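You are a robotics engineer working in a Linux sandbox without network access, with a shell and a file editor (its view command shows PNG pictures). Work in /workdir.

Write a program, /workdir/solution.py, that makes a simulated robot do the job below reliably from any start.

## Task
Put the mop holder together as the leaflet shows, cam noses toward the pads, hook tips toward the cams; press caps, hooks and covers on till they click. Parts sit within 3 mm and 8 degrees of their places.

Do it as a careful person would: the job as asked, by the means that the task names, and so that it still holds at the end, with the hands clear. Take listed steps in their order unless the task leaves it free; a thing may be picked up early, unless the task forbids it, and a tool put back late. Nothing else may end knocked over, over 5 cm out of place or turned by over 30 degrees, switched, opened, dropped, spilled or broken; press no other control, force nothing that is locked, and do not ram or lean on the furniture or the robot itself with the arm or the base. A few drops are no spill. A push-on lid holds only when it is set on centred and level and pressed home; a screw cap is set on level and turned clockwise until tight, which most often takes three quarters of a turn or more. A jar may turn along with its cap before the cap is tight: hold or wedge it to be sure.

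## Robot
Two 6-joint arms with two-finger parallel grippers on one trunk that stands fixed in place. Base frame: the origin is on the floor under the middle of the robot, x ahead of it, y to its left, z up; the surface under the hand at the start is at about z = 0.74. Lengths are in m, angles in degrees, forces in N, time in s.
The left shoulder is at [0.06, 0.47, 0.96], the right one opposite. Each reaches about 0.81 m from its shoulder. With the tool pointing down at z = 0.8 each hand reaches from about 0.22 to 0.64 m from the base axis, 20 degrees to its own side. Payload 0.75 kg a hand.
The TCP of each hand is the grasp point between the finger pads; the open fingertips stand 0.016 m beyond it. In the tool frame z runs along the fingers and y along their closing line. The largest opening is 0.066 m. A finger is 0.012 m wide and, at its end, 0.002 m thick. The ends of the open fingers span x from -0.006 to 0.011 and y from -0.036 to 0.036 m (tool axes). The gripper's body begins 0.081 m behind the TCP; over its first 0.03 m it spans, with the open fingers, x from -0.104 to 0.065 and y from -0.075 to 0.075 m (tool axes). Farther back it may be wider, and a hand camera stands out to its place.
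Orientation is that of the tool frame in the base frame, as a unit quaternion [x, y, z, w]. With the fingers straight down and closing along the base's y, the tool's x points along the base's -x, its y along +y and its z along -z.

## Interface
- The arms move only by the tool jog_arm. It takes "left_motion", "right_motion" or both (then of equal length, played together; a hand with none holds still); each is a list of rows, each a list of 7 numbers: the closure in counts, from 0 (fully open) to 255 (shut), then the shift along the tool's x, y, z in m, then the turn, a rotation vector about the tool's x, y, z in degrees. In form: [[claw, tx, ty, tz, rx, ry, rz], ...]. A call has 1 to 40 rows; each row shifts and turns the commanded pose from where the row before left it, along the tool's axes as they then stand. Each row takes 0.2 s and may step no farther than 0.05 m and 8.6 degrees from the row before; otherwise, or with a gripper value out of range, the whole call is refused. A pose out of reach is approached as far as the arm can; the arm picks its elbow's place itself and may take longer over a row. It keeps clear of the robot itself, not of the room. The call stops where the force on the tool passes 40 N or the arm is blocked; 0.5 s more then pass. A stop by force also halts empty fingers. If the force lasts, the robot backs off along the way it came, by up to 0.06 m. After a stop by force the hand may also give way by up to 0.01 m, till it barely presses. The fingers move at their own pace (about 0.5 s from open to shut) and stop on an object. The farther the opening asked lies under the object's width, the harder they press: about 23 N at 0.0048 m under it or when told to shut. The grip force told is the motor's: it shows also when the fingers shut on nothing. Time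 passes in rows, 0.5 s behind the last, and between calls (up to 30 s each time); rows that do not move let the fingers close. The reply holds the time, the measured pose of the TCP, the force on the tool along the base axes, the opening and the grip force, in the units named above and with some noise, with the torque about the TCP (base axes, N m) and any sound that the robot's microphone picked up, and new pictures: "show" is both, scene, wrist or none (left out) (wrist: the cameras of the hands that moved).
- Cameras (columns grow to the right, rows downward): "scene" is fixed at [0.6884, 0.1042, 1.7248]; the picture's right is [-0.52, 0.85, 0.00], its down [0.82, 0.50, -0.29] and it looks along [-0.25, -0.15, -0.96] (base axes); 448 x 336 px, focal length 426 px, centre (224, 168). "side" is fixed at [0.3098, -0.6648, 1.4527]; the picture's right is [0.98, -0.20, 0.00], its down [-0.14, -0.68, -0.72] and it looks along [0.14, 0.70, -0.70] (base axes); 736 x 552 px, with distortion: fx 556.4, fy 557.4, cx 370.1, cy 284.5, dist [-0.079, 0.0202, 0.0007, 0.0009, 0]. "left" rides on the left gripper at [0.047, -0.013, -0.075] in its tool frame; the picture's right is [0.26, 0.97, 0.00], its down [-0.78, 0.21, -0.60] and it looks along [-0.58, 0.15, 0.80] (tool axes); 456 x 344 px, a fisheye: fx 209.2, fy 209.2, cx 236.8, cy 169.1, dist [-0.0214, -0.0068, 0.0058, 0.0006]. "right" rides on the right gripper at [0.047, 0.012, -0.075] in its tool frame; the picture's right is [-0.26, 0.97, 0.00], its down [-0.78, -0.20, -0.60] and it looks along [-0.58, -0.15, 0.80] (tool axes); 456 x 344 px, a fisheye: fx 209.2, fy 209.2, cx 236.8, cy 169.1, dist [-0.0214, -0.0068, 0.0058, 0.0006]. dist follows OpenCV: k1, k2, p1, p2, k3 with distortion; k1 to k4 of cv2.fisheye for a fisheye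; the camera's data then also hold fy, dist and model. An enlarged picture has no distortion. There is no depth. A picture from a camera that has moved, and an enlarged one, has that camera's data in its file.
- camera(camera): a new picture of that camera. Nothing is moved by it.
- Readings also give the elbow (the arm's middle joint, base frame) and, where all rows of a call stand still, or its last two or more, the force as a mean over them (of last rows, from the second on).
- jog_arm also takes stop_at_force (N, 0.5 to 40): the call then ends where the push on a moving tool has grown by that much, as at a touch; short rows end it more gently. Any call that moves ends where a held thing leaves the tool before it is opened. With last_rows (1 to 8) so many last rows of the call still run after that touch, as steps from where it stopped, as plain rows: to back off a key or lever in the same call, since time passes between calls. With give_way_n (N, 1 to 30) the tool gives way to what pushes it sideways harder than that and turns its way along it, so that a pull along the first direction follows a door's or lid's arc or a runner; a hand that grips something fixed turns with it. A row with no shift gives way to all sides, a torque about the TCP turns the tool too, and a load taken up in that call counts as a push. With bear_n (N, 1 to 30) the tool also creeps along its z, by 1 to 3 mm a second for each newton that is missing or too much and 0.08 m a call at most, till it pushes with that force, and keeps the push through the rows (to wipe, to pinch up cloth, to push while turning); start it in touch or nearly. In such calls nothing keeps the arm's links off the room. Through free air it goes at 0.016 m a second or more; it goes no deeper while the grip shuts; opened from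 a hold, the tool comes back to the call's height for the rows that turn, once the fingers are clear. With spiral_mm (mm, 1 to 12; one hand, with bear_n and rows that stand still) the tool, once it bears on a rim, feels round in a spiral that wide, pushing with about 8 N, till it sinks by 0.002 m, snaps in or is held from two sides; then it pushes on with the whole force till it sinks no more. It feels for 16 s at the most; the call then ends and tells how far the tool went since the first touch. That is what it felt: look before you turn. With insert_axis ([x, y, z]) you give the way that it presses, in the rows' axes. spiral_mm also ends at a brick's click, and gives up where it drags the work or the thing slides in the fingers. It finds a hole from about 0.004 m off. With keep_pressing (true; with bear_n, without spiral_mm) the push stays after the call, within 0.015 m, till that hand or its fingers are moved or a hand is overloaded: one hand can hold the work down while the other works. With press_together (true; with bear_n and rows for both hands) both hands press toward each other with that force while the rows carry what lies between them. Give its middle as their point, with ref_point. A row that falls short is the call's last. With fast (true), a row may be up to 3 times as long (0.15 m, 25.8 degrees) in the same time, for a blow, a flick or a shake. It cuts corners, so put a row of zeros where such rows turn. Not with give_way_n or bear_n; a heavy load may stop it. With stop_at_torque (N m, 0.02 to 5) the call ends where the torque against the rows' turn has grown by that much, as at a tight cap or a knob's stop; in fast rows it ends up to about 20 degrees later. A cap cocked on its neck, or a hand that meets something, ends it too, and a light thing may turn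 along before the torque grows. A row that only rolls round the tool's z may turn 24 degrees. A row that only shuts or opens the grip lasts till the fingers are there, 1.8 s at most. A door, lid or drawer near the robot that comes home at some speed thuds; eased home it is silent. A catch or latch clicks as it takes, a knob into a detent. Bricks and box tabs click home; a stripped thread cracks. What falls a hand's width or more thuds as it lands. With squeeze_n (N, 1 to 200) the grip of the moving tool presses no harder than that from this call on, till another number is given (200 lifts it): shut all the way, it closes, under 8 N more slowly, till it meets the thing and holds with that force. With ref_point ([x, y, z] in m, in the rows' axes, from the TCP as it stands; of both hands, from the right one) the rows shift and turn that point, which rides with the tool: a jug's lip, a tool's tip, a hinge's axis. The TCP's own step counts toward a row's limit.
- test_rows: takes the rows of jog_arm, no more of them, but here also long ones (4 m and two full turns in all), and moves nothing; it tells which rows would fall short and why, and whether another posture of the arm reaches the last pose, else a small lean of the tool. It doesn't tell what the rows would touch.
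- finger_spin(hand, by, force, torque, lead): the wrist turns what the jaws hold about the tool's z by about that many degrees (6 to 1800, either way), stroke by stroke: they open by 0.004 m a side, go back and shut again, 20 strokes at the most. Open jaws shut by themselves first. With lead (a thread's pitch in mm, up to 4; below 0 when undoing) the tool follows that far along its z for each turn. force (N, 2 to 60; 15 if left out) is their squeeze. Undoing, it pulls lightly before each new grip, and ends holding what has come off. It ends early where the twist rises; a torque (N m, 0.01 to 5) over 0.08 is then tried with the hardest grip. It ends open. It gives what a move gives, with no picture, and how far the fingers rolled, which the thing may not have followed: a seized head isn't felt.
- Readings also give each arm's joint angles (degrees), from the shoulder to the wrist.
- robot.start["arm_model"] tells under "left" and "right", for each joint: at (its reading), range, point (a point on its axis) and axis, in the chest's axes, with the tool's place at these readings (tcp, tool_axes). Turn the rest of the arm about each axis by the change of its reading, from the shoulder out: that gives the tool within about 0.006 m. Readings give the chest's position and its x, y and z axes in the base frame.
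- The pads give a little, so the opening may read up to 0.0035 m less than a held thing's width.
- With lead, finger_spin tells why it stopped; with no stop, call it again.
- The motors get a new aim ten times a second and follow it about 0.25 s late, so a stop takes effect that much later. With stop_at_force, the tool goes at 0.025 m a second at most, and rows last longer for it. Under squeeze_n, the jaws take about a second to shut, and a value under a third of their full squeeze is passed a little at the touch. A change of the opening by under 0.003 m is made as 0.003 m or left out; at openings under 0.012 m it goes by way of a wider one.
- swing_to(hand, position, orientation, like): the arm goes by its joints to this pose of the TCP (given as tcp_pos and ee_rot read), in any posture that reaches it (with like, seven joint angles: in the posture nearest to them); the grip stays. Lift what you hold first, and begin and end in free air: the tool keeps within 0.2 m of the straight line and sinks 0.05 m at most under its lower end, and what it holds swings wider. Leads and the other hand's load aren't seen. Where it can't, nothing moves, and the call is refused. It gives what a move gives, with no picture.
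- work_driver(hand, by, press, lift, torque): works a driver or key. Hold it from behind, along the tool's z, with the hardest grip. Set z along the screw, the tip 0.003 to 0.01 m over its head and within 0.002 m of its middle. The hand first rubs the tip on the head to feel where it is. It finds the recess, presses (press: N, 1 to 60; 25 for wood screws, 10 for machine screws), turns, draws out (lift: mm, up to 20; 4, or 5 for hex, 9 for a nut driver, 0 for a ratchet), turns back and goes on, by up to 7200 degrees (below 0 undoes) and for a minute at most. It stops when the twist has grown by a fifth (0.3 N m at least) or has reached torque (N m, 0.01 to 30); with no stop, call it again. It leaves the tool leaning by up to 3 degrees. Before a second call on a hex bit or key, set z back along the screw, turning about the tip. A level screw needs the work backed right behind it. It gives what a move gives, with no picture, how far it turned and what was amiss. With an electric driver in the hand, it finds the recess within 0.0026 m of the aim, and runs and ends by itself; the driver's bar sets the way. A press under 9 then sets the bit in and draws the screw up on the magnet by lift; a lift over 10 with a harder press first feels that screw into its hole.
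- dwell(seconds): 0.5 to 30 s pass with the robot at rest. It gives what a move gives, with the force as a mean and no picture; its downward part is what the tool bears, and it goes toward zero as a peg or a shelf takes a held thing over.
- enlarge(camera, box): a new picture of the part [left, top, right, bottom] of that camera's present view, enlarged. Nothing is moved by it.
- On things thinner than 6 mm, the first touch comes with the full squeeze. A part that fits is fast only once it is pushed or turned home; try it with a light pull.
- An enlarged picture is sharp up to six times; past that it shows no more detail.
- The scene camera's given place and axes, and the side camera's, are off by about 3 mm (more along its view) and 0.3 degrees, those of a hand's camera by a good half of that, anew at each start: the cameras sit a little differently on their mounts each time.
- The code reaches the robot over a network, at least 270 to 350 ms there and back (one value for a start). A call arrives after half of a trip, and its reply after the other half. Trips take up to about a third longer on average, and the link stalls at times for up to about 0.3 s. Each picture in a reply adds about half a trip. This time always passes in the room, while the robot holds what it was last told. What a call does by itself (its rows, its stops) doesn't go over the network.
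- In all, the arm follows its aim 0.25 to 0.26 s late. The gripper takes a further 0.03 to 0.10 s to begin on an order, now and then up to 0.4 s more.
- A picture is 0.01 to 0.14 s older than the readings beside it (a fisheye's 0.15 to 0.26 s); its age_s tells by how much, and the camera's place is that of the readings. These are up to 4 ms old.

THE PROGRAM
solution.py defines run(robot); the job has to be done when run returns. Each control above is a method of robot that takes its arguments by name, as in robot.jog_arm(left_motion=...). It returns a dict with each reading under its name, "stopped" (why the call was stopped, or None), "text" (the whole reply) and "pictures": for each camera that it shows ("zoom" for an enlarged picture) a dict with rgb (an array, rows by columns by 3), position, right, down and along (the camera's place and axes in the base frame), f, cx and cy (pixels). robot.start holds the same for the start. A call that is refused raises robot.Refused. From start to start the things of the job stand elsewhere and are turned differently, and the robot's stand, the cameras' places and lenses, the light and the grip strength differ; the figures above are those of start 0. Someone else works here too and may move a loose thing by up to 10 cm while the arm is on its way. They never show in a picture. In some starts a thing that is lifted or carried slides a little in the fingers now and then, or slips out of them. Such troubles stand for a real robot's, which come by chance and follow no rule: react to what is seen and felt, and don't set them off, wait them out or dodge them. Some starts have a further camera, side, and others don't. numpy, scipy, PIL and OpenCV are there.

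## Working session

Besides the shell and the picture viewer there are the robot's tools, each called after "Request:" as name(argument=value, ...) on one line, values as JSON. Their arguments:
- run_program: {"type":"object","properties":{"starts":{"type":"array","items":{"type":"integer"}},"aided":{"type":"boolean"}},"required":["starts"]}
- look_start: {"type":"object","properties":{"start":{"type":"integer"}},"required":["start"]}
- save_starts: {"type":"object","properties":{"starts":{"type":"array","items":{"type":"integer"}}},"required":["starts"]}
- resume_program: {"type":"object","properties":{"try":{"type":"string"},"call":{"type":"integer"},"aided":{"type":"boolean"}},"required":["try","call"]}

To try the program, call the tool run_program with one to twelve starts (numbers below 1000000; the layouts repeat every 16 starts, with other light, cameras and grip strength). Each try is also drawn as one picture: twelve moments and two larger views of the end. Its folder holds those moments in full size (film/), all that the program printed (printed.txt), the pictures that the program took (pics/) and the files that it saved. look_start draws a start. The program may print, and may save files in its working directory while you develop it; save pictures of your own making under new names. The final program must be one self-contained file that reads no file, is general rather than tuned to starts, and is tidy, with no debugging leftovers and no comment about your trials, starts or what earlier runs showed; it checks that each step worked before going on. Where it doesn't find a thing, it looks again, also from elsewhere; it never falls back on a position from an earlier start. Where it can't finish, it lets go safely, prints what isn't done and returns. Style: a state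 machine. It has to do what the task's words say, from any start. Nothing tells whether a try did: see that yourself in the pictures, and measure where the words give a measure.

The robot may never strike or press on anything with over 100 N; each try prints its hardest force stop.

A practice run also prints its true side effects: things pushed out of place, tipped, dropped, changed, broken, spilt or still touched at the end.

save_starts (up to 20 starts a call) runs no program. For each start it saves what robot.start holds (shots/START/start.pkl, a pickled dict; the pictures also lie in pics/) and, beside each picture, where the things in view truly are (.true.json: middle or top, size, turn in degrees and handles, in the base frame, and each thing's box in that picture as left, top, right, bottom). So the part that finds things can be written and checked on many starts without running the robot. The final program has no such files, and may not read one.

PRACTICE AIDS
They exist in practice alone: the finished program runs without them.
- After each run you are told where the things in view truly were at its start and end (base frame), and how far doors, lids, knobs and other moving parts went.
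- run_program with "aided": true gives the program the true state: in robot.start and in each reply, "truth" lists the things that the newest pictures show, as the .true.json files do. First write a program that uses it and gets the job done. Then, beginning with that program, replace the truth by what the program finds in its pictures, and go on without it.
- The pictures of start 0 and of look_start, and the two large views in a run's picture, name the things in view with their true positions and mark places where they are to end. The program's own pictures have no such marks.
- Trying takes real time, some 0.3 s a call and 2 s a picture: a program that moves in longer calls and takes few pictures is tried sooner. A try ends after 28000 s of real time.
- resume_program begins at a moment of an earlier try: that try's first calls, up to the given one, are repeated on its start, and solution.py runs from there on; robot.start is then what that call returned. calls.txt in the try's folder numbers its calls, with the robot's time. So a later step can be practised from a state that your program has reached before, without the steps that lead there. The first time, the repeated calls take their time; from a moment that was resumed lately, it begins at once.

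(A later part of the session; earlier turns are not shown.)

```bash
cd /workdir && cat dev/s30_view.py dev/s40_kinematics.py
```

```text
# ---------------------------------------------------------------------------
# Pictures, and fitting a shape's edges to them
# ---------------------------------------------------------------------------

class View:
    """A picture with its lens. T is the camera's pose: x right, y down, z along its view."""

    def __init__(self, picture, white=1.0):
        self.rgb = (np.asarray(picture["rgb"]) * white).astype(np.float32)
        axes = np.column_stack([picture[k] for k in ("right", "down", "along")])
        self.T = pose(Rotation.from_matrix(axes).as_matrix(), picture["position"])
        self.focal = np.array([picture["f"], picture.get("fy") or picture["f"]], float)
        self.middle = np.array([picture["cx"], picture["cy"]], float) - 0.5
        self.size = np.array(self.rgb.shape[1::-1])
        self.fisheye = picture.get("model") == "fisheye"
        self.dist = picture.get("dist")
        self.smooth = cv2.GaussianBlur(self.rgb, (0, 0), 0.7)

    def _radius(self, angle):
        """Distance from the picture's middle, in focal lengths, of a ray at this angle."""
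        if self.fisheye:
            return angle * (1 + sum(k * angle ** (2 * i + 2) for i, k in enumerate(self.dist)))
        r = np.tan(np.minimum(angle, 1.4))
        if self.dist is None:
            return r
        square = np.minimum(r * r, 1)
        return r * (1 + self.dist[0] * square + self.dist[1] * square ** 2)

    def pixels(self, local):
        """Pixels of points given in the camera's frame."""
        off = np.maximum(np.hypot(local[..., 0], local[..., 1]), 1e-12)
        scale = self._radius(np.arctan2(off, local[..., 2])) / off
        return self.middle + self.focal * local[..., :2] * scale[..., None]

    def project(self, points):
        return self.pixels(apply(inv(self.T), points))

    def rays(self, pixels):
        flat = (np.asarray(pixels, float) - self.middle) / self.focal
        angles = np.linspace(0, 1.4, 2000)
        angle = np.interp(np.linalg.norm(flat, axis=-1), self._radius(angles), angles)[..., None]
        return np.concatenate([unit(flat) * np.sin(angle), np.cos(angle)], -1) @ self.T[:3, :3].T

    def on_level(self, pixels, z):
        rays, origin = self.rays(pixels), self.T[:3, 3]
        return origin + rays * ((z - origin[2]) / np.minimum(rays[..., 2:], -1e-6))

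    def shows(self, pixels, border=3):
        inside = np.all((pixels >= border) & (pixels <= self.size - 1 - border), -1)
        if self.fisheye:
            inside &= np.linalg.norm((pixels - self.middle) / self.focal, axis=-1) < 1.02
        return inside

    def box(self, pixel, half):
        """A box within the picture that reaches about half pixels each way from this one."""
        half = np.minimum(half, self.size // 2)
        middle = np.clip(pixel, half, self.size - half)
        return [int(round(value)) for value in (*(middle - half), *(middle + half))]

    def scale_at(self, point):
        """Pixels per metre at a point."""
        return self.focal[0] / np.linalg.norm(point - self.T[:3, 3])


def sample(image, pixels):
    grid = np.ascontiguousarray(pixels, np.float32)
    return cv2.remap(image, grid, None, cv2.INTER_LINEAR, borderMode=cv2.BORDER_REPLICATE)


def tint(rgb):
    """Colour as (brightness, redness, blueness), scaled so that shading counts for little."""
    total = rgb.sum(-1) + 45
    red, green, blue = np.moveaxis(rgb, -1, 0)
    return np.stack([0.16 * np.log(total), (red - green) / total, (blue - green) / total], -1)


@dataclass
class EdgePoints:
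    local: np.ndarray     # in the shape's frame
    pixels: np.ndarray
    normals: np.ndarray   # across the edge, in the picture
    before: np.ndarray    # expected tints on its two sides
    after: np.ndarray


def visible_edges(view, shape, T, others, spacing=4.0):
    """Points on those edges of a shape that the view should show."""
    eye = apply(inv(T), view.T[:3, 3])
    a, b, left, right = np.moveaxis(shape.edges, 1, 0)
    outline = np.sum((eye - a) * left, 1) * np.sum((eye - a) * right, 1) < 0
    keep = outline | (np.sum(left * right, 1) < 0.8)
    a, b = a[keep], b[keep]
    length = np.linalg.norm(view.project(apply(T, a)) - view.project(apply(T, b)), axis=1)
    total = np.r_[0, np.cumsum(np.clip(length, 1e-3, 1500))]
    along = np.interp(np.arange(spacing / 2, total[-1], spacing), total, np.arange(len(total)))
    edge = along.astype(int)
    local = a[edge] + (b - a)[edge] * (along % 1)[:, None]
    pixels = view.project(apply(T, local))
    shown = view.shows(pixels, 5)
    local, pixels, edge = local[shown], pixels[shown], edge[shown]
    tangents = unit(view.project(apply(T, local + 1e-4 * unit(b - a)[edge])) - pixels)
    normals = tangents[:, ::-1] * (1, -1)
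    sight = apply(T, local) - view.T[:3, 3]
    rays = np.vstack([unit(sight)] + [view.rays(pixels + s * normals) for s in (-1.5, 1.5)])
    depth, colour, _ = cast([(shape, T)] + others, view.T[:3, 3], rays)
    _, before, after = np.split(tint(colour), 3)
    in_front = depth.reshape(3, -1) - np.linalg.norm(sight, axis=1)
    keep = (in_front[0] > -1.0 * MM) & (in_front.min(0) > -8 * MM)
    keep &= np.nan_to_num(np.linalg.norm(after - before, axis=1)) > 0.02
    return EdgePoints(local[keep], pixels[keep], normals[keep], before[keep], after[keep])


def contrast(view, edges, pixels):
    """How well the picture shows each edge point's expected step at pixels[point, trial]: 0 to 1."""
    across = 2.0 * edges.normals[:, None]
    before, after = (tint(sample(view.smooth, pixels + s * across)) for s in (-1, 1))
    expected = (edges.after - edges.before)[:, None]
    step = np.sum((after - before) * expected, -1) / np.sum(expected ** 2, -1)
    hue_error = sum(np.sum((seen - meant[:, None])[..., 1:] ** 2, -1)
                    for seen, meant in ((before, edges.before), (after, edges.after)))
    allowed = 0.12 ** 2 + 0.3 * np.sum(edges.before[:, 1:] ** 2 + edges.after[:, 1:] ** 2, 1)
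    return np.clip(step / 0.7, 0, 1) / (1 + (hue_error / allowed[:, None]) ** 2)


def edge_candidates(view, edges, reach):
    """The strongest steps across each edge point: their offsets in pixels and their quality."""
    offsets = np.arange(-reach - 1, reach + 1.1, 0.5)
    line = edges.pixels[:, None] + offsets[:, None] * edges.normals[:, None]
    tangent = (edges.normals[:, ::-1] * (1, -1))[:, None]
    profile = sum(sample(view.smooth, line + s * tangent) for s in (-1.3, 0, 1.3)) / 3
    slope = np.linalg.norm(profile[:, 2:] - profile[:, :-2], axis=-1)
    left, middle, right = slope[:, :-2], slope[:, 1:-1], slope[:, 2:]
    peak = (middle >= left) & (middle > right)
    exact = offsets[2:-2] + 0.25 * (right - left) / np.maximum(2 * middle - left - right, 1e-6)
    quality = peak * contrast(view, edges, line[:, 2:-2]) * middle / (middle + 3)
    best = np.argsort(-quality, 1)[:, :3]
    return np.take_along_axis(exact * peak, best, 1), np.take_along_axis(quality, best, 1)


def pixel_jacobian(view, T, local):
    """Pixel motion of points per unit of each twist component of their shape: [point, 2, 6]."""
    base = view.project(apply(T, local))
    moved = [view.project(apply(T @ from_twist(step), local)) for step in np.eye(6) * 1e-6]
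    return (np.stack(moved, -1) - base[..., None]) / 1e-6


def search_pose(view, edges, T, covariance, trials):
    """The twist, within the covariance, that lays the edges best on the picture's."""
    pick = slice(None, None, 1 + len(edges.local) // 220)
    edges = EdgePoints(*(values[pick] for values in vars(edges).values()))
    root = np.linalg.cholesky(covariance)
    motion = pixel_jacobian(view, T, edges.local) @ root
    random = np.random.default_rng(0)
    seeds = np.zeros((1, 6))
    for width, count in ((1.2, trials), (0.35, trials // 3), (0.15, trials // 4), (0.06, 200)):
        tried = seeds[np.arange(count) % len(seeds)] + width * random.normal(size=(count, 6))
        tried = np.vstack([seeds, tried])
        pixels = edges.pixels[:, None] + np.swapaxes(motion @ tried.T, 1, 2)
        score = contrast(view, edges, pixels).mean(0) - 0.002 * np.sum(tried ** 2, 1)
        seeds = tried[np.argsort(-score)[:8]]
    return root @ seeds[0]


@dataclass
class Fit:
    T: np.ndarray
    information: np.ndarray   # of a twist in the shape's frame, from the picture alone
    pull: np.ndarray          # information times the twist that the picture alone would still add
    support: float            # share of the expected edge points that were found
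    count: int


def fit_shape(view, shape, guess, covariance, others, attached=(), trials=900):
    """Fits the pose of a shape to the picture, starting from a guess with this covariance.

    others are bodies that stay put; attached ones (posed as at the guess) move with the shape.
    """
    def edges_at(T):
        along = [(body, T @ inv(guess) @ at) for body, at in attached]
        return visible_edges(view, shape, T, list(others) + along)

    nothing = Fit(guess, np.zeros((6, 6)), np.zeros(6), 0.0, 0)
    T, prior = guess, np.linalg.inv(covariance)
    edges = edges_at(T)
    if len(edges.local) < 12:
        return nothing
    T = T @ from_twist(search_pose(view, edges, T, covariance, trials))
    for widths in ((4.0, 3.0, 2.0), (2.0, 1.4, 1.0), (1.0, 0.8, 0.8)):
        edges = edges_at(T)
        if len(edges.local) < 12:
            return nothing
        offsets, quality = edge_candidates(view, edges, 2 * widths[0] + 1)
        J = np.einsum("pi,pij->pj", edges.normals, pixel_jacobian(view, T, edges.local))
        so_far, step = to_twist(inv(guess) @ T), np.zeros(6)
        rows = np.arange(len(J))
        for width in np.repeat(widths, 2):
            weights = quality * np.exp(-0.5 * ((offsets - (J @ step)[:, None]) / width) ** 2)
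            best = weights.argmax(1)
            weight, offset = weights[rows, best], offsets[rows, best]
            information = J.T @ (weight[:, None] * J)
            step = np.linalg.solve(information + prior, J.T @ (weight * offset) - prior @ so_far)
        T = T @ from_twist(step)
    found = weight > 0.12
    pull = J.T @ (weight * (offset - J @ step))
    return Fit(T, information, pull, found.mean(), int(found.sum()))


# ---------------------------------------------------------------------------
# The arm's geometry, and how the hand's true pose differs from its readings
# ---------------------------------------------------------------------------

UPPER_ARM = np.array([0.0595, 0.0, 0.3])
FOREARM, WRIST_TO_TCP = 0.3, 0.1997
STRAIGHT_ELBOW = np.arctan2(UPPER_ARM[0], UPPER_ARM[2]) / DEG
JOINT_LOW = np.array([-100, -60, 17, -110, 10, -168])
JOINT_HIGH = np.array([110, 68, 160, 110, 122, 168])


class Chain:
    """One arm as its motors read it. Joints are in degrees; all methods take stacks, too."""

    def __init__(self, side, shoulder):
        self.shoulder = shoulder
        self.signs = np.where([1, 0, 0, 1, 0, 1], 1.0 if side == "right" else -1.0, 1.0)

    def frames(self, joints):
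        """Poses of the elbow, the wrist and the tool."""
        q = np.moveaxis(joints * self.signs, -1, 0)
        elbow = pose(rot("z", q[0]) @ rot("y", q[1]), self.shoulder) @ pose(rot("y", q[2]), UPPER_ARM)
        wrist = elbow @ pose(rot("z", q[3]) @ rot("y", q[4]) @ rot("z", q[5]), FOREARM * UP)
        return elbow, wrist, wrist @ pose(p=WRIST_TO_TCP * UP)

    def tool(self, joints):
        return self.frames(joints)[2]

    def lean_axis(self, point):
        """The axis about which a hand at this point leans to reach farther."""
        return unit(np.cross(point - self.shoulder, UP))

    def joints(self, T):
        """Joints for a tool pose; out of reach, the arm points straight at it."""
        x, y, z = np.moveaxis(T[..., :3, 3] - WRIST_TO_TCP * T[..., :3, 2] - self.shoulder, -1, 0)
        upper = np.linalg.norm(UPPER_ARM)
        cosine = (x * x + y * y + z * z - upper ** 2 - FOREARM ** 2) / (2 * upper * FOREARM)
        bend = np.arccos(np.clip(cosine, -1, 1))
        lag = np.arctan2(FOREARM * np.sin(bend), upper + FOREARM * np.cos(bend))
        waist = np.arctan2(y, x) / DEG
        shoulder = (np.arctan2(np.hypot(x, y), z) - lag) / DEG - STRAIGHT_ELBOW
        elbow = bend / DEG + STRAIGHT_ELBOW
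        W = rot("y", -shoulder - elbow) @ rot("z", -waist) @ T[..., :3, :3]
        wrist = [np.arctan2(W[..., 1, 2], W[..., 0, 2]), np.arccos(np.clip(W[..., 2, 2], -1, 1)),
                 np.arctan2(W[..., 2, 1], -W[..., 2, 0])]
        return np.stack([waist, shoulder, elbow] + [a / DEG for a in wrist], -1) * self.signs


class Calibration:
    """Kalman estimate of the errors of joint zeros, joint scales, the arm's base and its tool."""

    def __init__(self, chain):
        self.chain = chain
        self.values = np.zeros(24)
        deviations = np.r_[1, 1, 1, 2.5, 2.5, 2.5, [0.004] * 6,
                           [5 * MM] * 3, [0.4 * DEG] * 3, [2 * MM] * 3, [0.5 * DEG] * 3]
        self.covariance = np.diag(deviations ** 2)

    def hand(self, joints, values=None):
        zero, scale, base, tool = np.split(self.values if values is None else values, 4)
        return from_twist(base) @ self.chain.tool(joints * (1 + scale) + zero) @ from_twist(tool)

    def joints(self, T):
        zero, scale, base, tool = np.split(self.values, 4)
        return (self.chain.joints(inv(from_twist(base)) @ T @ inv(from_twist(tool))) - zero) / (1 + scale)

    def _jacobian(self, joints):
        moved = np.array([self.hand(joints, self.values + step) for step in np.eye(24) * 1e-6])
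        return to_twist(inv(self.hand(joints)) @ moved).T / 1e-6

    def doubt(self, joints):
        """Covariance of the hand's predicted pose, as a twist in its own frame."""
        H = self._jacobian(joints)
        return H @ self.covariance @ H.T

    def loosen(self, base=0.0, tool=0.0):
        self.covariance[12:18, 12:18] += base
        self.covariance[18:, 18:] += tool

    def learn(self, joints, seen, covariance):
        H = self._jacobian(joints)
        gain = self.covariance @ H.T @ np.linalg.inv(H @ self.covariance @ H.T + covariance)
        self.values = self.values + gain @ to_twist(inv(self.hand(joints)) @ seen)
        self.covariance = self.covariance - gain @ H @ self.covariance
        self.covariance = (self.covariance + self.covariance.T) / 2


def within_limits(joints, margin=0.0):
    return np.all((joints >= JOINT_LOW + margin) & (joints <= JOINT_HIGH - margin), -1)


def posture_cost(calibration, T):
    """How awkward hand poses are for an arm; infinite where it can't take them."""
    q = calibration.joints(T)
    lean = angle_between(T[..., :3, 2], -UP)
    cost = (lean / 35) ** 2 + (np.maximum(50 - q[..., 2], 0) / 16) ** 2
    cost += (np.maximum(q[..., 1] - 58, 0) / 6) ** 2 + (np.maximum(30 - q[..., 4], 0) / 12) ** 2
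    cost += (q[..., 5] / 250) ** 2 + (np.maximum(np.abs(q[..., 5]) - 150, 0) / 12) ** 2
    return np.where(within_limits(q) & (lean < 62), cost, np.inf)
```

```bash
cd /workdir && cat dev/s50_planning.py dev/s60_arm.py
```

```text
# ---------------------------------------------------------------------------
# Clearances, and planning who takes a part how
# ---------------------------------------------------------------------------

MAX_GAP = 0.066


def gaps_round(span):
    """Openings of the fingers round a part, from the narrowest that will do to the one preferred."""
    return np.minimum(span + np.array([5, 9, 14]) * MM, MAX_GAP)


@functools.lru_cache(maxsize=200)
def surface_points(shape, spacing):
    """Points spread over a shape, about this far apart."""
    points = []
    for solid in shape.solids:
        bottom, top = (0 * ring + ring.mean(0) for ring in solid.rings[[0, -1]])
        for low, high in zip([bottom, *solid.rings], [*solid.rings, top]):
            for ring in np.linspace(low, high, 2 + int(np.abs(high - low).max() / spacing)):
                for a, b in zip(ring, np.roll(ring, -1, 0)):
                    count = 1 + int(np.linalg.norm(b - a) / spacing)
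                    points.append(np.linspace(a, b, count, endpoint=False))
    return np.vstack(points)


@functools.lru_cache(maxsize=None)
def hand_points(side, gap_mm):
    """Points on the fingers' ends, and on the rest of the hand."""
    gap = gap_mm * MM
    rest = np.vstack([surface_points(palm_shape(gap), 16 * MM), camera_shape(side).points])
    return surface_points(finger_shape(gap), 6 * MM), rest[rest[:, 2] > -0.15]


class Terrain:
    """Heights of all that stands on the table, on a millimetre grid in the bench's frame."""

    CORNER, SIZE = np.array([-760, -480]), np.array([1520, 860])
    WIDENINGS = (1, 4, 14)
    SURROUNDINGS = Shape(block(BLACK, 130, 520, -9, 45, -495, 15), block(BLACK, 200, 520, -9, 150, -660, 15),
                         block(BLACK, 300, 520, -9, 65, 610, 15))
    PLATFORM = Shape(block(BLACK, 600, 1400, 800, 835, -110, 0))

    def __init__(self, bench, bodies):
        self.to_bench = inv(bench)
        fixed = [(BENCH, bench), (self.SURROUNDINGS, bench), (self.PLATFORM, np.eye(4))]
        outlines = [apply(self.to_bench @ T, solid.points)
                    for shape, T in fixed + bodies for solid in shape.solids]
        behind = (np.arange(self.SIZE[1]) + self.CORNER[1]) * MM - BOARD_HIGH[1]
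        self.heights = {}
        for widening in self.WIDENINGS:
            grid = np.full(self.SIZE[::-1], -9 * MM, np.float32)
            for points in sorted(outlines, key=lambda p: p[:, 2].max()):
                hull = cv2.convexHull(np.rint(points[:, :2] / MM - self.CORNER).astype(np.int32))
                top = float(points[:, 2].max())
                cv2.fillConvexPoly(grid, hull, top)
                cv2.polylines(grid, [hull], True, top, 2 * widening)
            leaflet = 1.75 * (behind + (widening - 12) * MM) - 9 * MM
            self.heights[widening] = np.maximum(grid, leaflet[:, None].astype(np.float32))

    def headroom(self, T, points, widening):
        """For each pose, the least height of the points over the terrain, its things widened so."""
        local = (self.to_bench @ T).astype(np.float32)
        at = local[..., :3, :3] @ points.T.astype(np.float32) + local[..., :3, 3:]
        x, y = (np.clip(at[..., i, :] / MM - self.CORNER[i] + 0.5, 0, self.SIZE[i] - 1).astype(int)
                for i in (0, 1))
        return (at[..., 2, :] - self.heights[widening][y, x]).min(-1)

    def hand_room(self, side, T, gap, roomy=False):
        """How far the hand could sink before it comes too close to something."""
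        tips, rest = hand_points(side, int(round(gap / MM)))
        near, far = (4, 14) if roomy else (1, 4)
        return np.minimum(self.headroom(T, tips, near) - (2.0 if roomy else 0.8) * MM,
                          self.headroom(T, rest, far) - (12 if roomy else 4) * MM)

    def openings(self, side, T, span):
        """For each hand pose, how many of the ever wider openings round a part have room."""
        return np.cumprod([self.hand_room(side, T, gap) >= 0 for gap in gaps_round(span)], 0).sum(0)

    def widest_gap(self, side, T, span):
        return gaps_round(span)[max(self.openings(side, T, span) - 1, 0)]

    def crowding(self, side, T, spans, letting_go):
        """Cost of hand poses round a part for lack of room; infinite where the hand would touch something."""
        cost = np.zeros(len(T))
        by_openings = np.array([np.inf, 0.4, 0.1, 0] if letting_go else [np.inf, 6, 2, 0])
        for span in np.unique(spans):
            same, gap = spans == span, gaps_round(span)[0 if letting_go else -1]
            cost[same] = by_openings[self.openings(side, T[same], span)]
            cost[same] += 1.5 * (self.hand_room(side, T[same], gap, roomy=True) < 0)
        return cost

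    def free_spots(self, radius, near, count):
        """Middles of bare patches of the board, those nearest to a point first."""
        bare = (np.abs(self.heights[1]) < 0.5 * MM).astype(np.uint8)
        room = cv2.distanceTransform(bare, cv2.DIST_L2, 5)[::10, ::10] * MM
        rows, columns = np.nonzero(room > radius)
        local = (np.column_stack([columns, rows]) * 10 + self.CORNER) * MM
        spots = apply(inv(self.to_bench), np.column_stack([local, np.zeros(len(local))]))
        merit = np.linalg.norm(spots[:, :2] - near[:2], axis=1) - 3 * np.minimum(room[rows, columns], 0.06)
        chosen = []
        for spot in spots[np.argsort(merit)]:
            if len(chosen) < count and all(np.linalg.norm(spot - other) > 0.045 for other in chosen):
                chosen.append(spot)
        return chosen


@dataclass
class Plan:
    """The next move of a part: this arm takes it with this grasp, to its seat or to a stopover."""
    arm: object
    grasp: np.ndarray
    width: float
    span: float
    goal: np.ndarray
    final: bool
    cost: float


class Planner:
    """Finds the cheapest chain of moves that brings a part to a seat.

    Where no one grasp of one arm will do, the part is set down on the board in between,
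    which hands it to the other arm or turns it over.
    """

    MOVE_COST, SEAT_WEIGHT, MOST_MOVES = 5.0, 2.0, 4

    def __init__(self, arms, terrain, kind, seat):
        self.arms, self.terrain, self.kind = arms, terrain, kind
        self.seats = seat @ pose(rot("z", kind.turns))
        between = np.mean([arm.chain.shoulder for arm in arms], 0) + (0.32, 0, 0)
        spots = terrain.free_spots(kind.shape.radius + 12 * MM, between, 4)
        self.stopovers = np.array([kind.lying(rot("z", yaw) @ rest, spot, spot[2]) for spot in spots
                                   for rest in kind.rests for yaw in range(0, 360, 20)]).reshape(-1, 4, 4)

    def hand_cost(self, arm, hands):
        """The postures' cost, and more for hand poses like those that have failed."""
        cost = posture_cost(arm.calibration, hands)
        for failed in arm.failures:
            near = np.linalg.norm(hands[:, :3, 3] - failed[:3, 3], axis=1) < 15 * MM
            cost += 2.0 * (near & (np.sum(hands[:, :3, :3] * failed[:3, :3], (1, 2)) > 2.85))
        return cost

    def grasp_costs(self, place, most_roll):
        """The cost for each arm of each grasp of a part at this place, whatever stands round it."""
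        hands = place @ self.kind.grasps
        roll = np.abs(hands[:, 2, 1])
        fit = (hands[:, 2, 2] < -0.45) & (roll < most_roll)
        cost = np.full((len(self.arms), len(hands)), np.inf)
        for arm, row in zip(self.arms, cost):
            row[fit] = self.hand_cost(arm, hands[fit]) + 6 * roll[fit]
        return cost

    def add_crowding(self, cost, place, letting_go=False):
        for arm, row in zip(self.arms, cost):
            fit = np.isfinite(row)
            row[fit] += self.terrain.crowding(arm.side, place @ self.kind.grasps[fit], self.kind.spans[fit], letting_go)
        return cost

    def pickup_cost(self, start):
        return self.add_crowding(self.grasp_costs(start, 0.45), start).min()

    def from_table(self, start, fewest_moves=1):
        """The first move for a part that lies at start."""
        kind = self.kind
        places = np.vstack([start[None], self.seats, self.stopovers])
        is_seat = np.r_[False, [True] * len(self.seats), [False] * len(self.stopovers)].astype(bool)
        cost = np.array([self.grasp_costs(start, 0.45)] + [self.grasp_costs(place, 0.12) for place in places[1:]])
        weight = np.where(is_seat, self.SEAT_WEIGHT, 1.0)[:, None, None]
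        unchecked = set(range(len(places)))
        while True:
            total, route, (a, g) = self._cheapest(cost * weight, is_seat, fewest_moves)
            if not np.isfinite(total):
                return None
            if not unchecked & set(route):
                return Plan(self.arms[a], kind.grasps[g], kind.widths[g], kind.spans[g], places[route[1]],
                            is_seat[route[1]], total)
            for number in unchecked & set(route):
                unchecked.remove(number)
                self.add_crowding(cost[number], places[number], is_seat[number])

    def _cheapest(self, cost, is_seat, fewest_moves):
        """Total cost, places passed and first (arm, grasp) of the best chain from place 0 to a seat."""
        flat = cost.reshape(len(cost), -1)
        own = np.tile(self.kind.costs, len(self.arms)) + self.MOVE_COST
        holding, origin = flat[0] + own, np.zeros(flat.shape[1], int)
        best, history = (np.inf, [0], (0, 0)), []
        for _ in range(self.MOST_MOVES):
            if holding.min() >= best[0]:
                break
            arriving = flat + holding
            history.append((origin, arriving.argmin(1)))
            arrived = arriving.min(1)
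            end = np.where(is_seat, arrived, np.inf).argmin()
            if is_seat[end] and arrived[end] < best[0] and len(history) >= fewest_moves:
                route = [end]
                for came_from, held_by in reversed(history):
                    hold = held_by[route[0]]
                    route.insert(0, came_from[hold])
                best = arrived[end], route, np.unravel_index(hold, cost.shape[1:])
            leaving = flat + np.where(is_seat, np.inf, arrived)[:, None]
            holding, origin = leaving.min(0) + own, leaving.argmin(0)
        return best

    def from_hand(self, plan, to_seat):
        """Where a part that is held by a plan's grasp can go: to its seat if it may, else to a stopover."""
        places = np.vstack([self.seats, self.stopovers])
        is_seat = np.arange(len(places)) < len(self.seats)
        hands = shifted(places @ plan.grasp, MM * UP)
        cost = self.hand_cost(plan.arm, hands) + np.where(is_seat, 0 if to_seat else np.inf, 20 - 5 * places[:, 2, 2])
        fit = np.isfinite(cost)
        cost[fit] += self.terrain.crowding(plan.arm.side, hands[fit], np.full(fit.sum(), plan.span), True)
        best = cost.argmin()
        return replace(plan, goal=places[best], final=is_seat[best]) if np.isfinite(cost[best]) else None


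def plan_press(arms, terrain, point):
    """The arm and hand pose with which to press the shut fingers down on a point, or None."""
    options = []
    for arm in arms:
        leans = Rotation.from_rotvec(np.arange(0, 36, 3)[:, None] * DEG * arm.chain.lean_axis(point)).as_matrix()
        R = (leans[:, None] @ rot("z", range(0, 360, 10)) @ rot("y", 180)).reshape(-1, 3, 3)
        hands = pose(R, point - R @ TIPS)
        cost = posture_cost(arm.calibration, hands) + 6 * np.abs(R[:, 2, 0]) + 2 * np.abs(R[:, 2, 1])
        raised = shifted(hands, 5 * MM * UP)
        cost += np.where(terrain.hand_room(arm.side, raised, 0) < 0, np.inf,
                         1.5 * (terrain.hand_room(arm.side, raised, 0, roomy=True) < 0))
        options.append((cost.min(), arm, hands[cost.argmin()]))
    cost, arm, hand = min(options, key=lambda option: option[0])
    return (arm, hand) if np.isfinite(cost) else None


# ---------------------------------------------------------------------------
# Moving an arm. Its joints are springs with friction: each trails its aim by a
# dead band, which is taken up beforehand, and the readings close the loop.
# ---------------------------------------------------------------------------

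STIFFNESS = np.array([43, 265, 227, 78, 150, 10.4]) * DEG  # N m for each degree of trailing
RESTING_PLAY = np.array([0, 0.6, 0, 0, 0, 0])               # where the aim equals the reading
ROW_SHIFT, ROW_TURN, MOST_ROWS = 30 * MM, 8.0 * DEG, 40


def descent(height, steps):
    """Stages (height, lean) of a fine descent. The hand rights itself as it sinks, so no joint sticks."""
    return np.outer(np.arange(steps, -1, -1), (height / steps, 0.62))


class Interrupted(Exception):
    """A move was stopped: the arm met something, or the part left the fingers."""


class Arm:
    def __init__(self, robot, side):
        self.robot, self.side = robot, side
        start = robot.start
        self.chain = Chain(side, np.add(start["chest position"], start["arm_model"][side]["point"][1]).round(3))
        self.calibration = Calibration(self.chain)
        self._read(start)
        self.aim = self.joints.copy()
        self.play = np.zeros(6)   # how far each aim leads within its dead band, from -1 to 1
        self.claw = 0
        self.clicks = 0
        self.failures = []        # hand poses at which a grasp or an insertion went wrong
        self.lens = View(start["pictures"][side])
        self.mount = inv(self.chain.tool(self.joints)) @ self.lens.T
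        self.white = np.ones(3)

    def _read(self, reply):
        def reading(name):
            return np.array(reply[f"{self.side}_{name}"], float)

        self.gap, self.force = float(reading("finger_gap")), reading("contact_force")
        joints = np.delete(reading("joint angles"), 2)
        tcp = self.chain.tool(joints)[:3, 3]
        J = (self.chain.tool(joints + np.eye(6) * 1e-3)[:, :3, 3] - tcp).T / 1e-3
        self.joints = joints + J.T @ np.linalg.solve(J @ J.T + np.eye(3) * 1e-5, reading("tcp_pos") - tcp)

    @property
    def hand(self):
        return self.calibration.hand(self.joints)

    def bodies(self):
        return [(finger_shape(self.gap), self.hand), (palm_shape(self.gap), self.hand)]

    def jacobian(self, point):
        """Shift of a point that rides with the hand, and the hand's turn, for a degree of each joint."""
        moved = self.calibration.hand(self.joints + np.eye(6) * 1e-3) @ inv(self.hand)
        return to_twist(pose(p=-point) @ moved @ pose(p=point)).T / 1e-3

    def dead_band(self):
        wrist = self.chain.frames(self.joints)[1]
        reach = np.linalg.norm(wrist[:2, 3] - self.chain.shoulder[:2])
        return np.array([0.17, 1.6 * reach, 0.48, 0.11, 0.19, 0.17])

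    def send(self, aims, shift=ROW_SHIFT):
        """Leads the motors' aim through these joint angles."""
        path, before = [self.aim], self.joints
        for aim in aims:
            step = to_twist(inv(self.chain.tool(path[-1])) @ self.chain.tool(aim))
            count = 1 + int(max(np.linalg.norm(step[:3]) / shift, np.linalg.norm(step[3:]) / ROW_TURN))
            path.extend(np.linspace(path[-1], aim, count + 1)[1:])
        tools = self.chain.tool(np.array(path))
        steps = to_twist(inv(tools[:-1]) @ tools[1:]) / np.repeat([1, DEG], 3)
        rows = [[self.claw, *step] for step in steps.tolist()]
        self.aim = path[-1]
        for first in range(0, len(rows), MOST_ROWS):
            reply = self.robot.jog_arm(**{f"{self.side}_motion": rows[first:first + MOST_ROWS]})
            self._read(reply)
            self.clicks += any(sound in str(reply.get("heard")) for sound in ("snap", "click"))
            if reply["stopped"]:
                self.aim, self.play = self.joints.copy(), RESTING_PLAY
                raise Interrupted(reply["stopped"])
        band, changes, moved = self.dead_band(), np.diff(path, axis=0), self.joints - before
        for change in changes:
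            self.play = np.clip(self.play + change / band, -1, 1)
        one_way = np.abs(changes.sum(0)) >= 0.99 * np.abs(changes).sum(0)
        self.play = np.where(one_way & (np.abs(moved) > 0.14), np.sign(moved), self.play)

    def lead(self, offsets):
        """Aims that take the joints through these offsets from where they are."""
        aims, play, last = [], self.play, np.zeros(6)
        for offset in offsets:
            moving = np.abs(offset - last) > 0.05
            play, last = np.where(moving, np.sign(offset - last), play), np.where(moving, offset, last)
            aims.append(self.aim + last + 0.85 * self.dead_band() * (play - self.play))
        return aims

    def joints_for(self, hands, like):
        joints = like + (self.calibration.joints(hands) - like + 180) % 360 - 180
        return np.clip(joints, JOINT_LOW - 2, JOINT_HIGH + 2)

    def follow(self, path, shift=ROW_SHIFT):
        """Goes through these joint angles in free air."""
        self.aim = self.joints + self.play * self.dead_band()
        self.send(self.lead(path - self.joints), shift)

    def line_to(self, target, shift=15 * MM):
        """Goes straight to a hand pose nearby."""
        start = self.hand
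        twist = to_twist(inv(start) @ target)
        shares = np.linspace(0, 1, 2 + int(np.linalg.norm(twist[:3]) / shift))[1:]
        hands = np.array([start @ from_twist(share * twist) for share in shares])
        self.follow(self.joints_for(hands, self.joints))

    def rise(self, height):
        """Goes straight up, and makes good any drift on the way."""
        start = self.hand
        for share in (0.25, 1):
            self.line_to(shifted(start, share * height * UP), 8 * MM)

    def stage_poses(self, target, point, stages):
        """Hand poses above a target, leaning about a point of the hand, for (height, lean) stages."""
        at = apply(target, point)
        leans = Rotation.from_rotvec(stages[:, 1:] * DEG * self.chain.lean_axis(at)).as_matrix()
        return pose(leans, at + stages[:, :1] * UP - leans @ at) @ target

    def poise(self, target, point, stages):
        """Goes to the first stage of a descent, with a run-up that takes up the joints' play."""
        run_up, first = self.stage_poses(target, point, stages[0] + np.array([(8 * MM, 2.0), (0, 0)]))
        self.line_to(run_up)
        for _ in range(3):
            self.line_to(first)
            if np.linalg.norm(apply(self.hand, point) - apply(first, point)) < 4 * MM:
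                break

    def ease(self, target, point, stages):
        """Goes down through the stages, unless it is held up. All joints but the waist steer the point."""
        hands = self.stage_poses(target, point, stages)
        weights = np.repeat([1 / MM, 0.1 / DEG], 3)
        for wanted, step in zip(hands, np.diff(self.joints_for(hands, self.joints), axis=0)):
            at = apply(self.hand, point)
            if at[2] > apply(wanted, point)[2] + 7 * MM:
                break
            error = np.r_[np.clip(apply(wanted, point) - at, -5 * MM, 5 * MM), 0, 0, 0]
            trace('ease', error=error)
            J = weights[:, None] * self.jacobian(at)[:, 1:]
            self.send([self.aim + step + 0.65 * np.r_[0, np.linalg.pinv(J) @ (weights * error)]])

    def travel(self, target, terrain, load, clearance=22 * MM):
        """Goes to a hand pose over all that stands between. load holds points of what the hand carries."""
        start = self.hand
        shares = np.linspace(0, 1, 25)[:, None]
        between = self.joints + shares * (self.joints_for(target, np.zeros(6)) - self.joints)
        hands = self.calibration.hand(between)
        hands[:, :3, 3] = start[:3, 3] + shares * (target[:3, 3] - start[:3, 3])
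        points = np.vstack([*hand_points(self.side, int(self.gap / MM)), *load])
        room = terrain.headroom(hands, points, terrain.WIDENINGS[-1])
        needed = hands[:, 2, 3] + np.maximum(clearance - room, 0)
        hands[:, 2, 3] = np.minimum(np.maximum.accumulate(needed), np.maximum.accumulate(needed[::-1])[::-1])
        for _ in range(3):
            padded = np.pad(hands[:, 2, 3], 1, "edge")
            hands[:, 2, 3] = np.maximum(padded[1:-1], (padded[:-2] + padded[2:]) / 2)
        if hands[0, 2, 3] > start[2, 3] + 3 * MM:
            self.line_to(hands[0])
        steps = to_twist(inv(hands[:-1]) @ hands[1:]) / np.repeat([ROW_SHIFT, ROW_TURN], 3)
        stride = int(np.clip(0.9 / np.linalg.norm(steps, axis=1).mean(), 1, 4))
        self.follow(self.joints_for(hands, between)[stride::stride])
        self.line_to(target)
        self.calibration.loosen(tool=spread(0.6, 0.2))

    def push_down(self, point, way, most_force):
        """Sinks a point of the hand by so much, then presses it ever harder till something clicks.

        It leaves off where the hand is held up early or slides on too far. Returns the way that is left.
        """
        joints, aim, play, hand, clicks = self.joints, self.aim, self.play, self.hand, self.clicks
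        yielding = self.jacobian(apply(hand, point))[:3].T @ -UP / DEG / STIFFNESS

        def bear(target, force):
            offset = self.joints_for(target, joints) - joints + force * yielding
            leaning = np.clip(play + offset / 0.1, -1, 1)
            self.send([aim + offset + 0.85 * self.dead_band() * (leaning - play)], 6 * MM)
            self.play = leaning

        def sunk():
            return (apply(hand, point) - apply(self.hand, point))[2]

        stages = [(depth, 0) for depth in np.linspace(0, way, 2 + int(abs(way) / (8 * MM)))[1:-1]]
        with contextlib.suppress(Interrupted):
            for depth, force in stages + [(way, force) for force in range(4, most_force + 1, 5)]:
                bear(shifted(hand, -depth * UP), force)
                trace('push', newtons=force, height=way - sunk(), force=self.force)
                if self.clicks > clicks or not depth - 5 * MM < sunk() < way + 3.5 * MM:
                    break
            bear(self.hand, 0)
        return way - sunk()

    def set_gap(self, gap):
        self.claw = int(round(255 * np.clip(1 - gap / MAX_GAP, 0, 1)))
        self.send([self.aim])

    def look(self, point=None, half=100):
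        """A picture from the hand's camera: all of it, or so many pixels round a point, enlarged."""
        camera = self.hand @ self.mount
        if point is None:
            picture = self.robot.camera(camera=self.side)["pictures"][self.side]
        else:
            box = self.lens.box(self.lens.pixels(apply(inv(camera), point)), half)
            picture = self.robot.enlarge(camera=self.side, box=box)["pictures"]["zoom"]
        view = View(picture, self.white)
        view.T = camera
        return view
```

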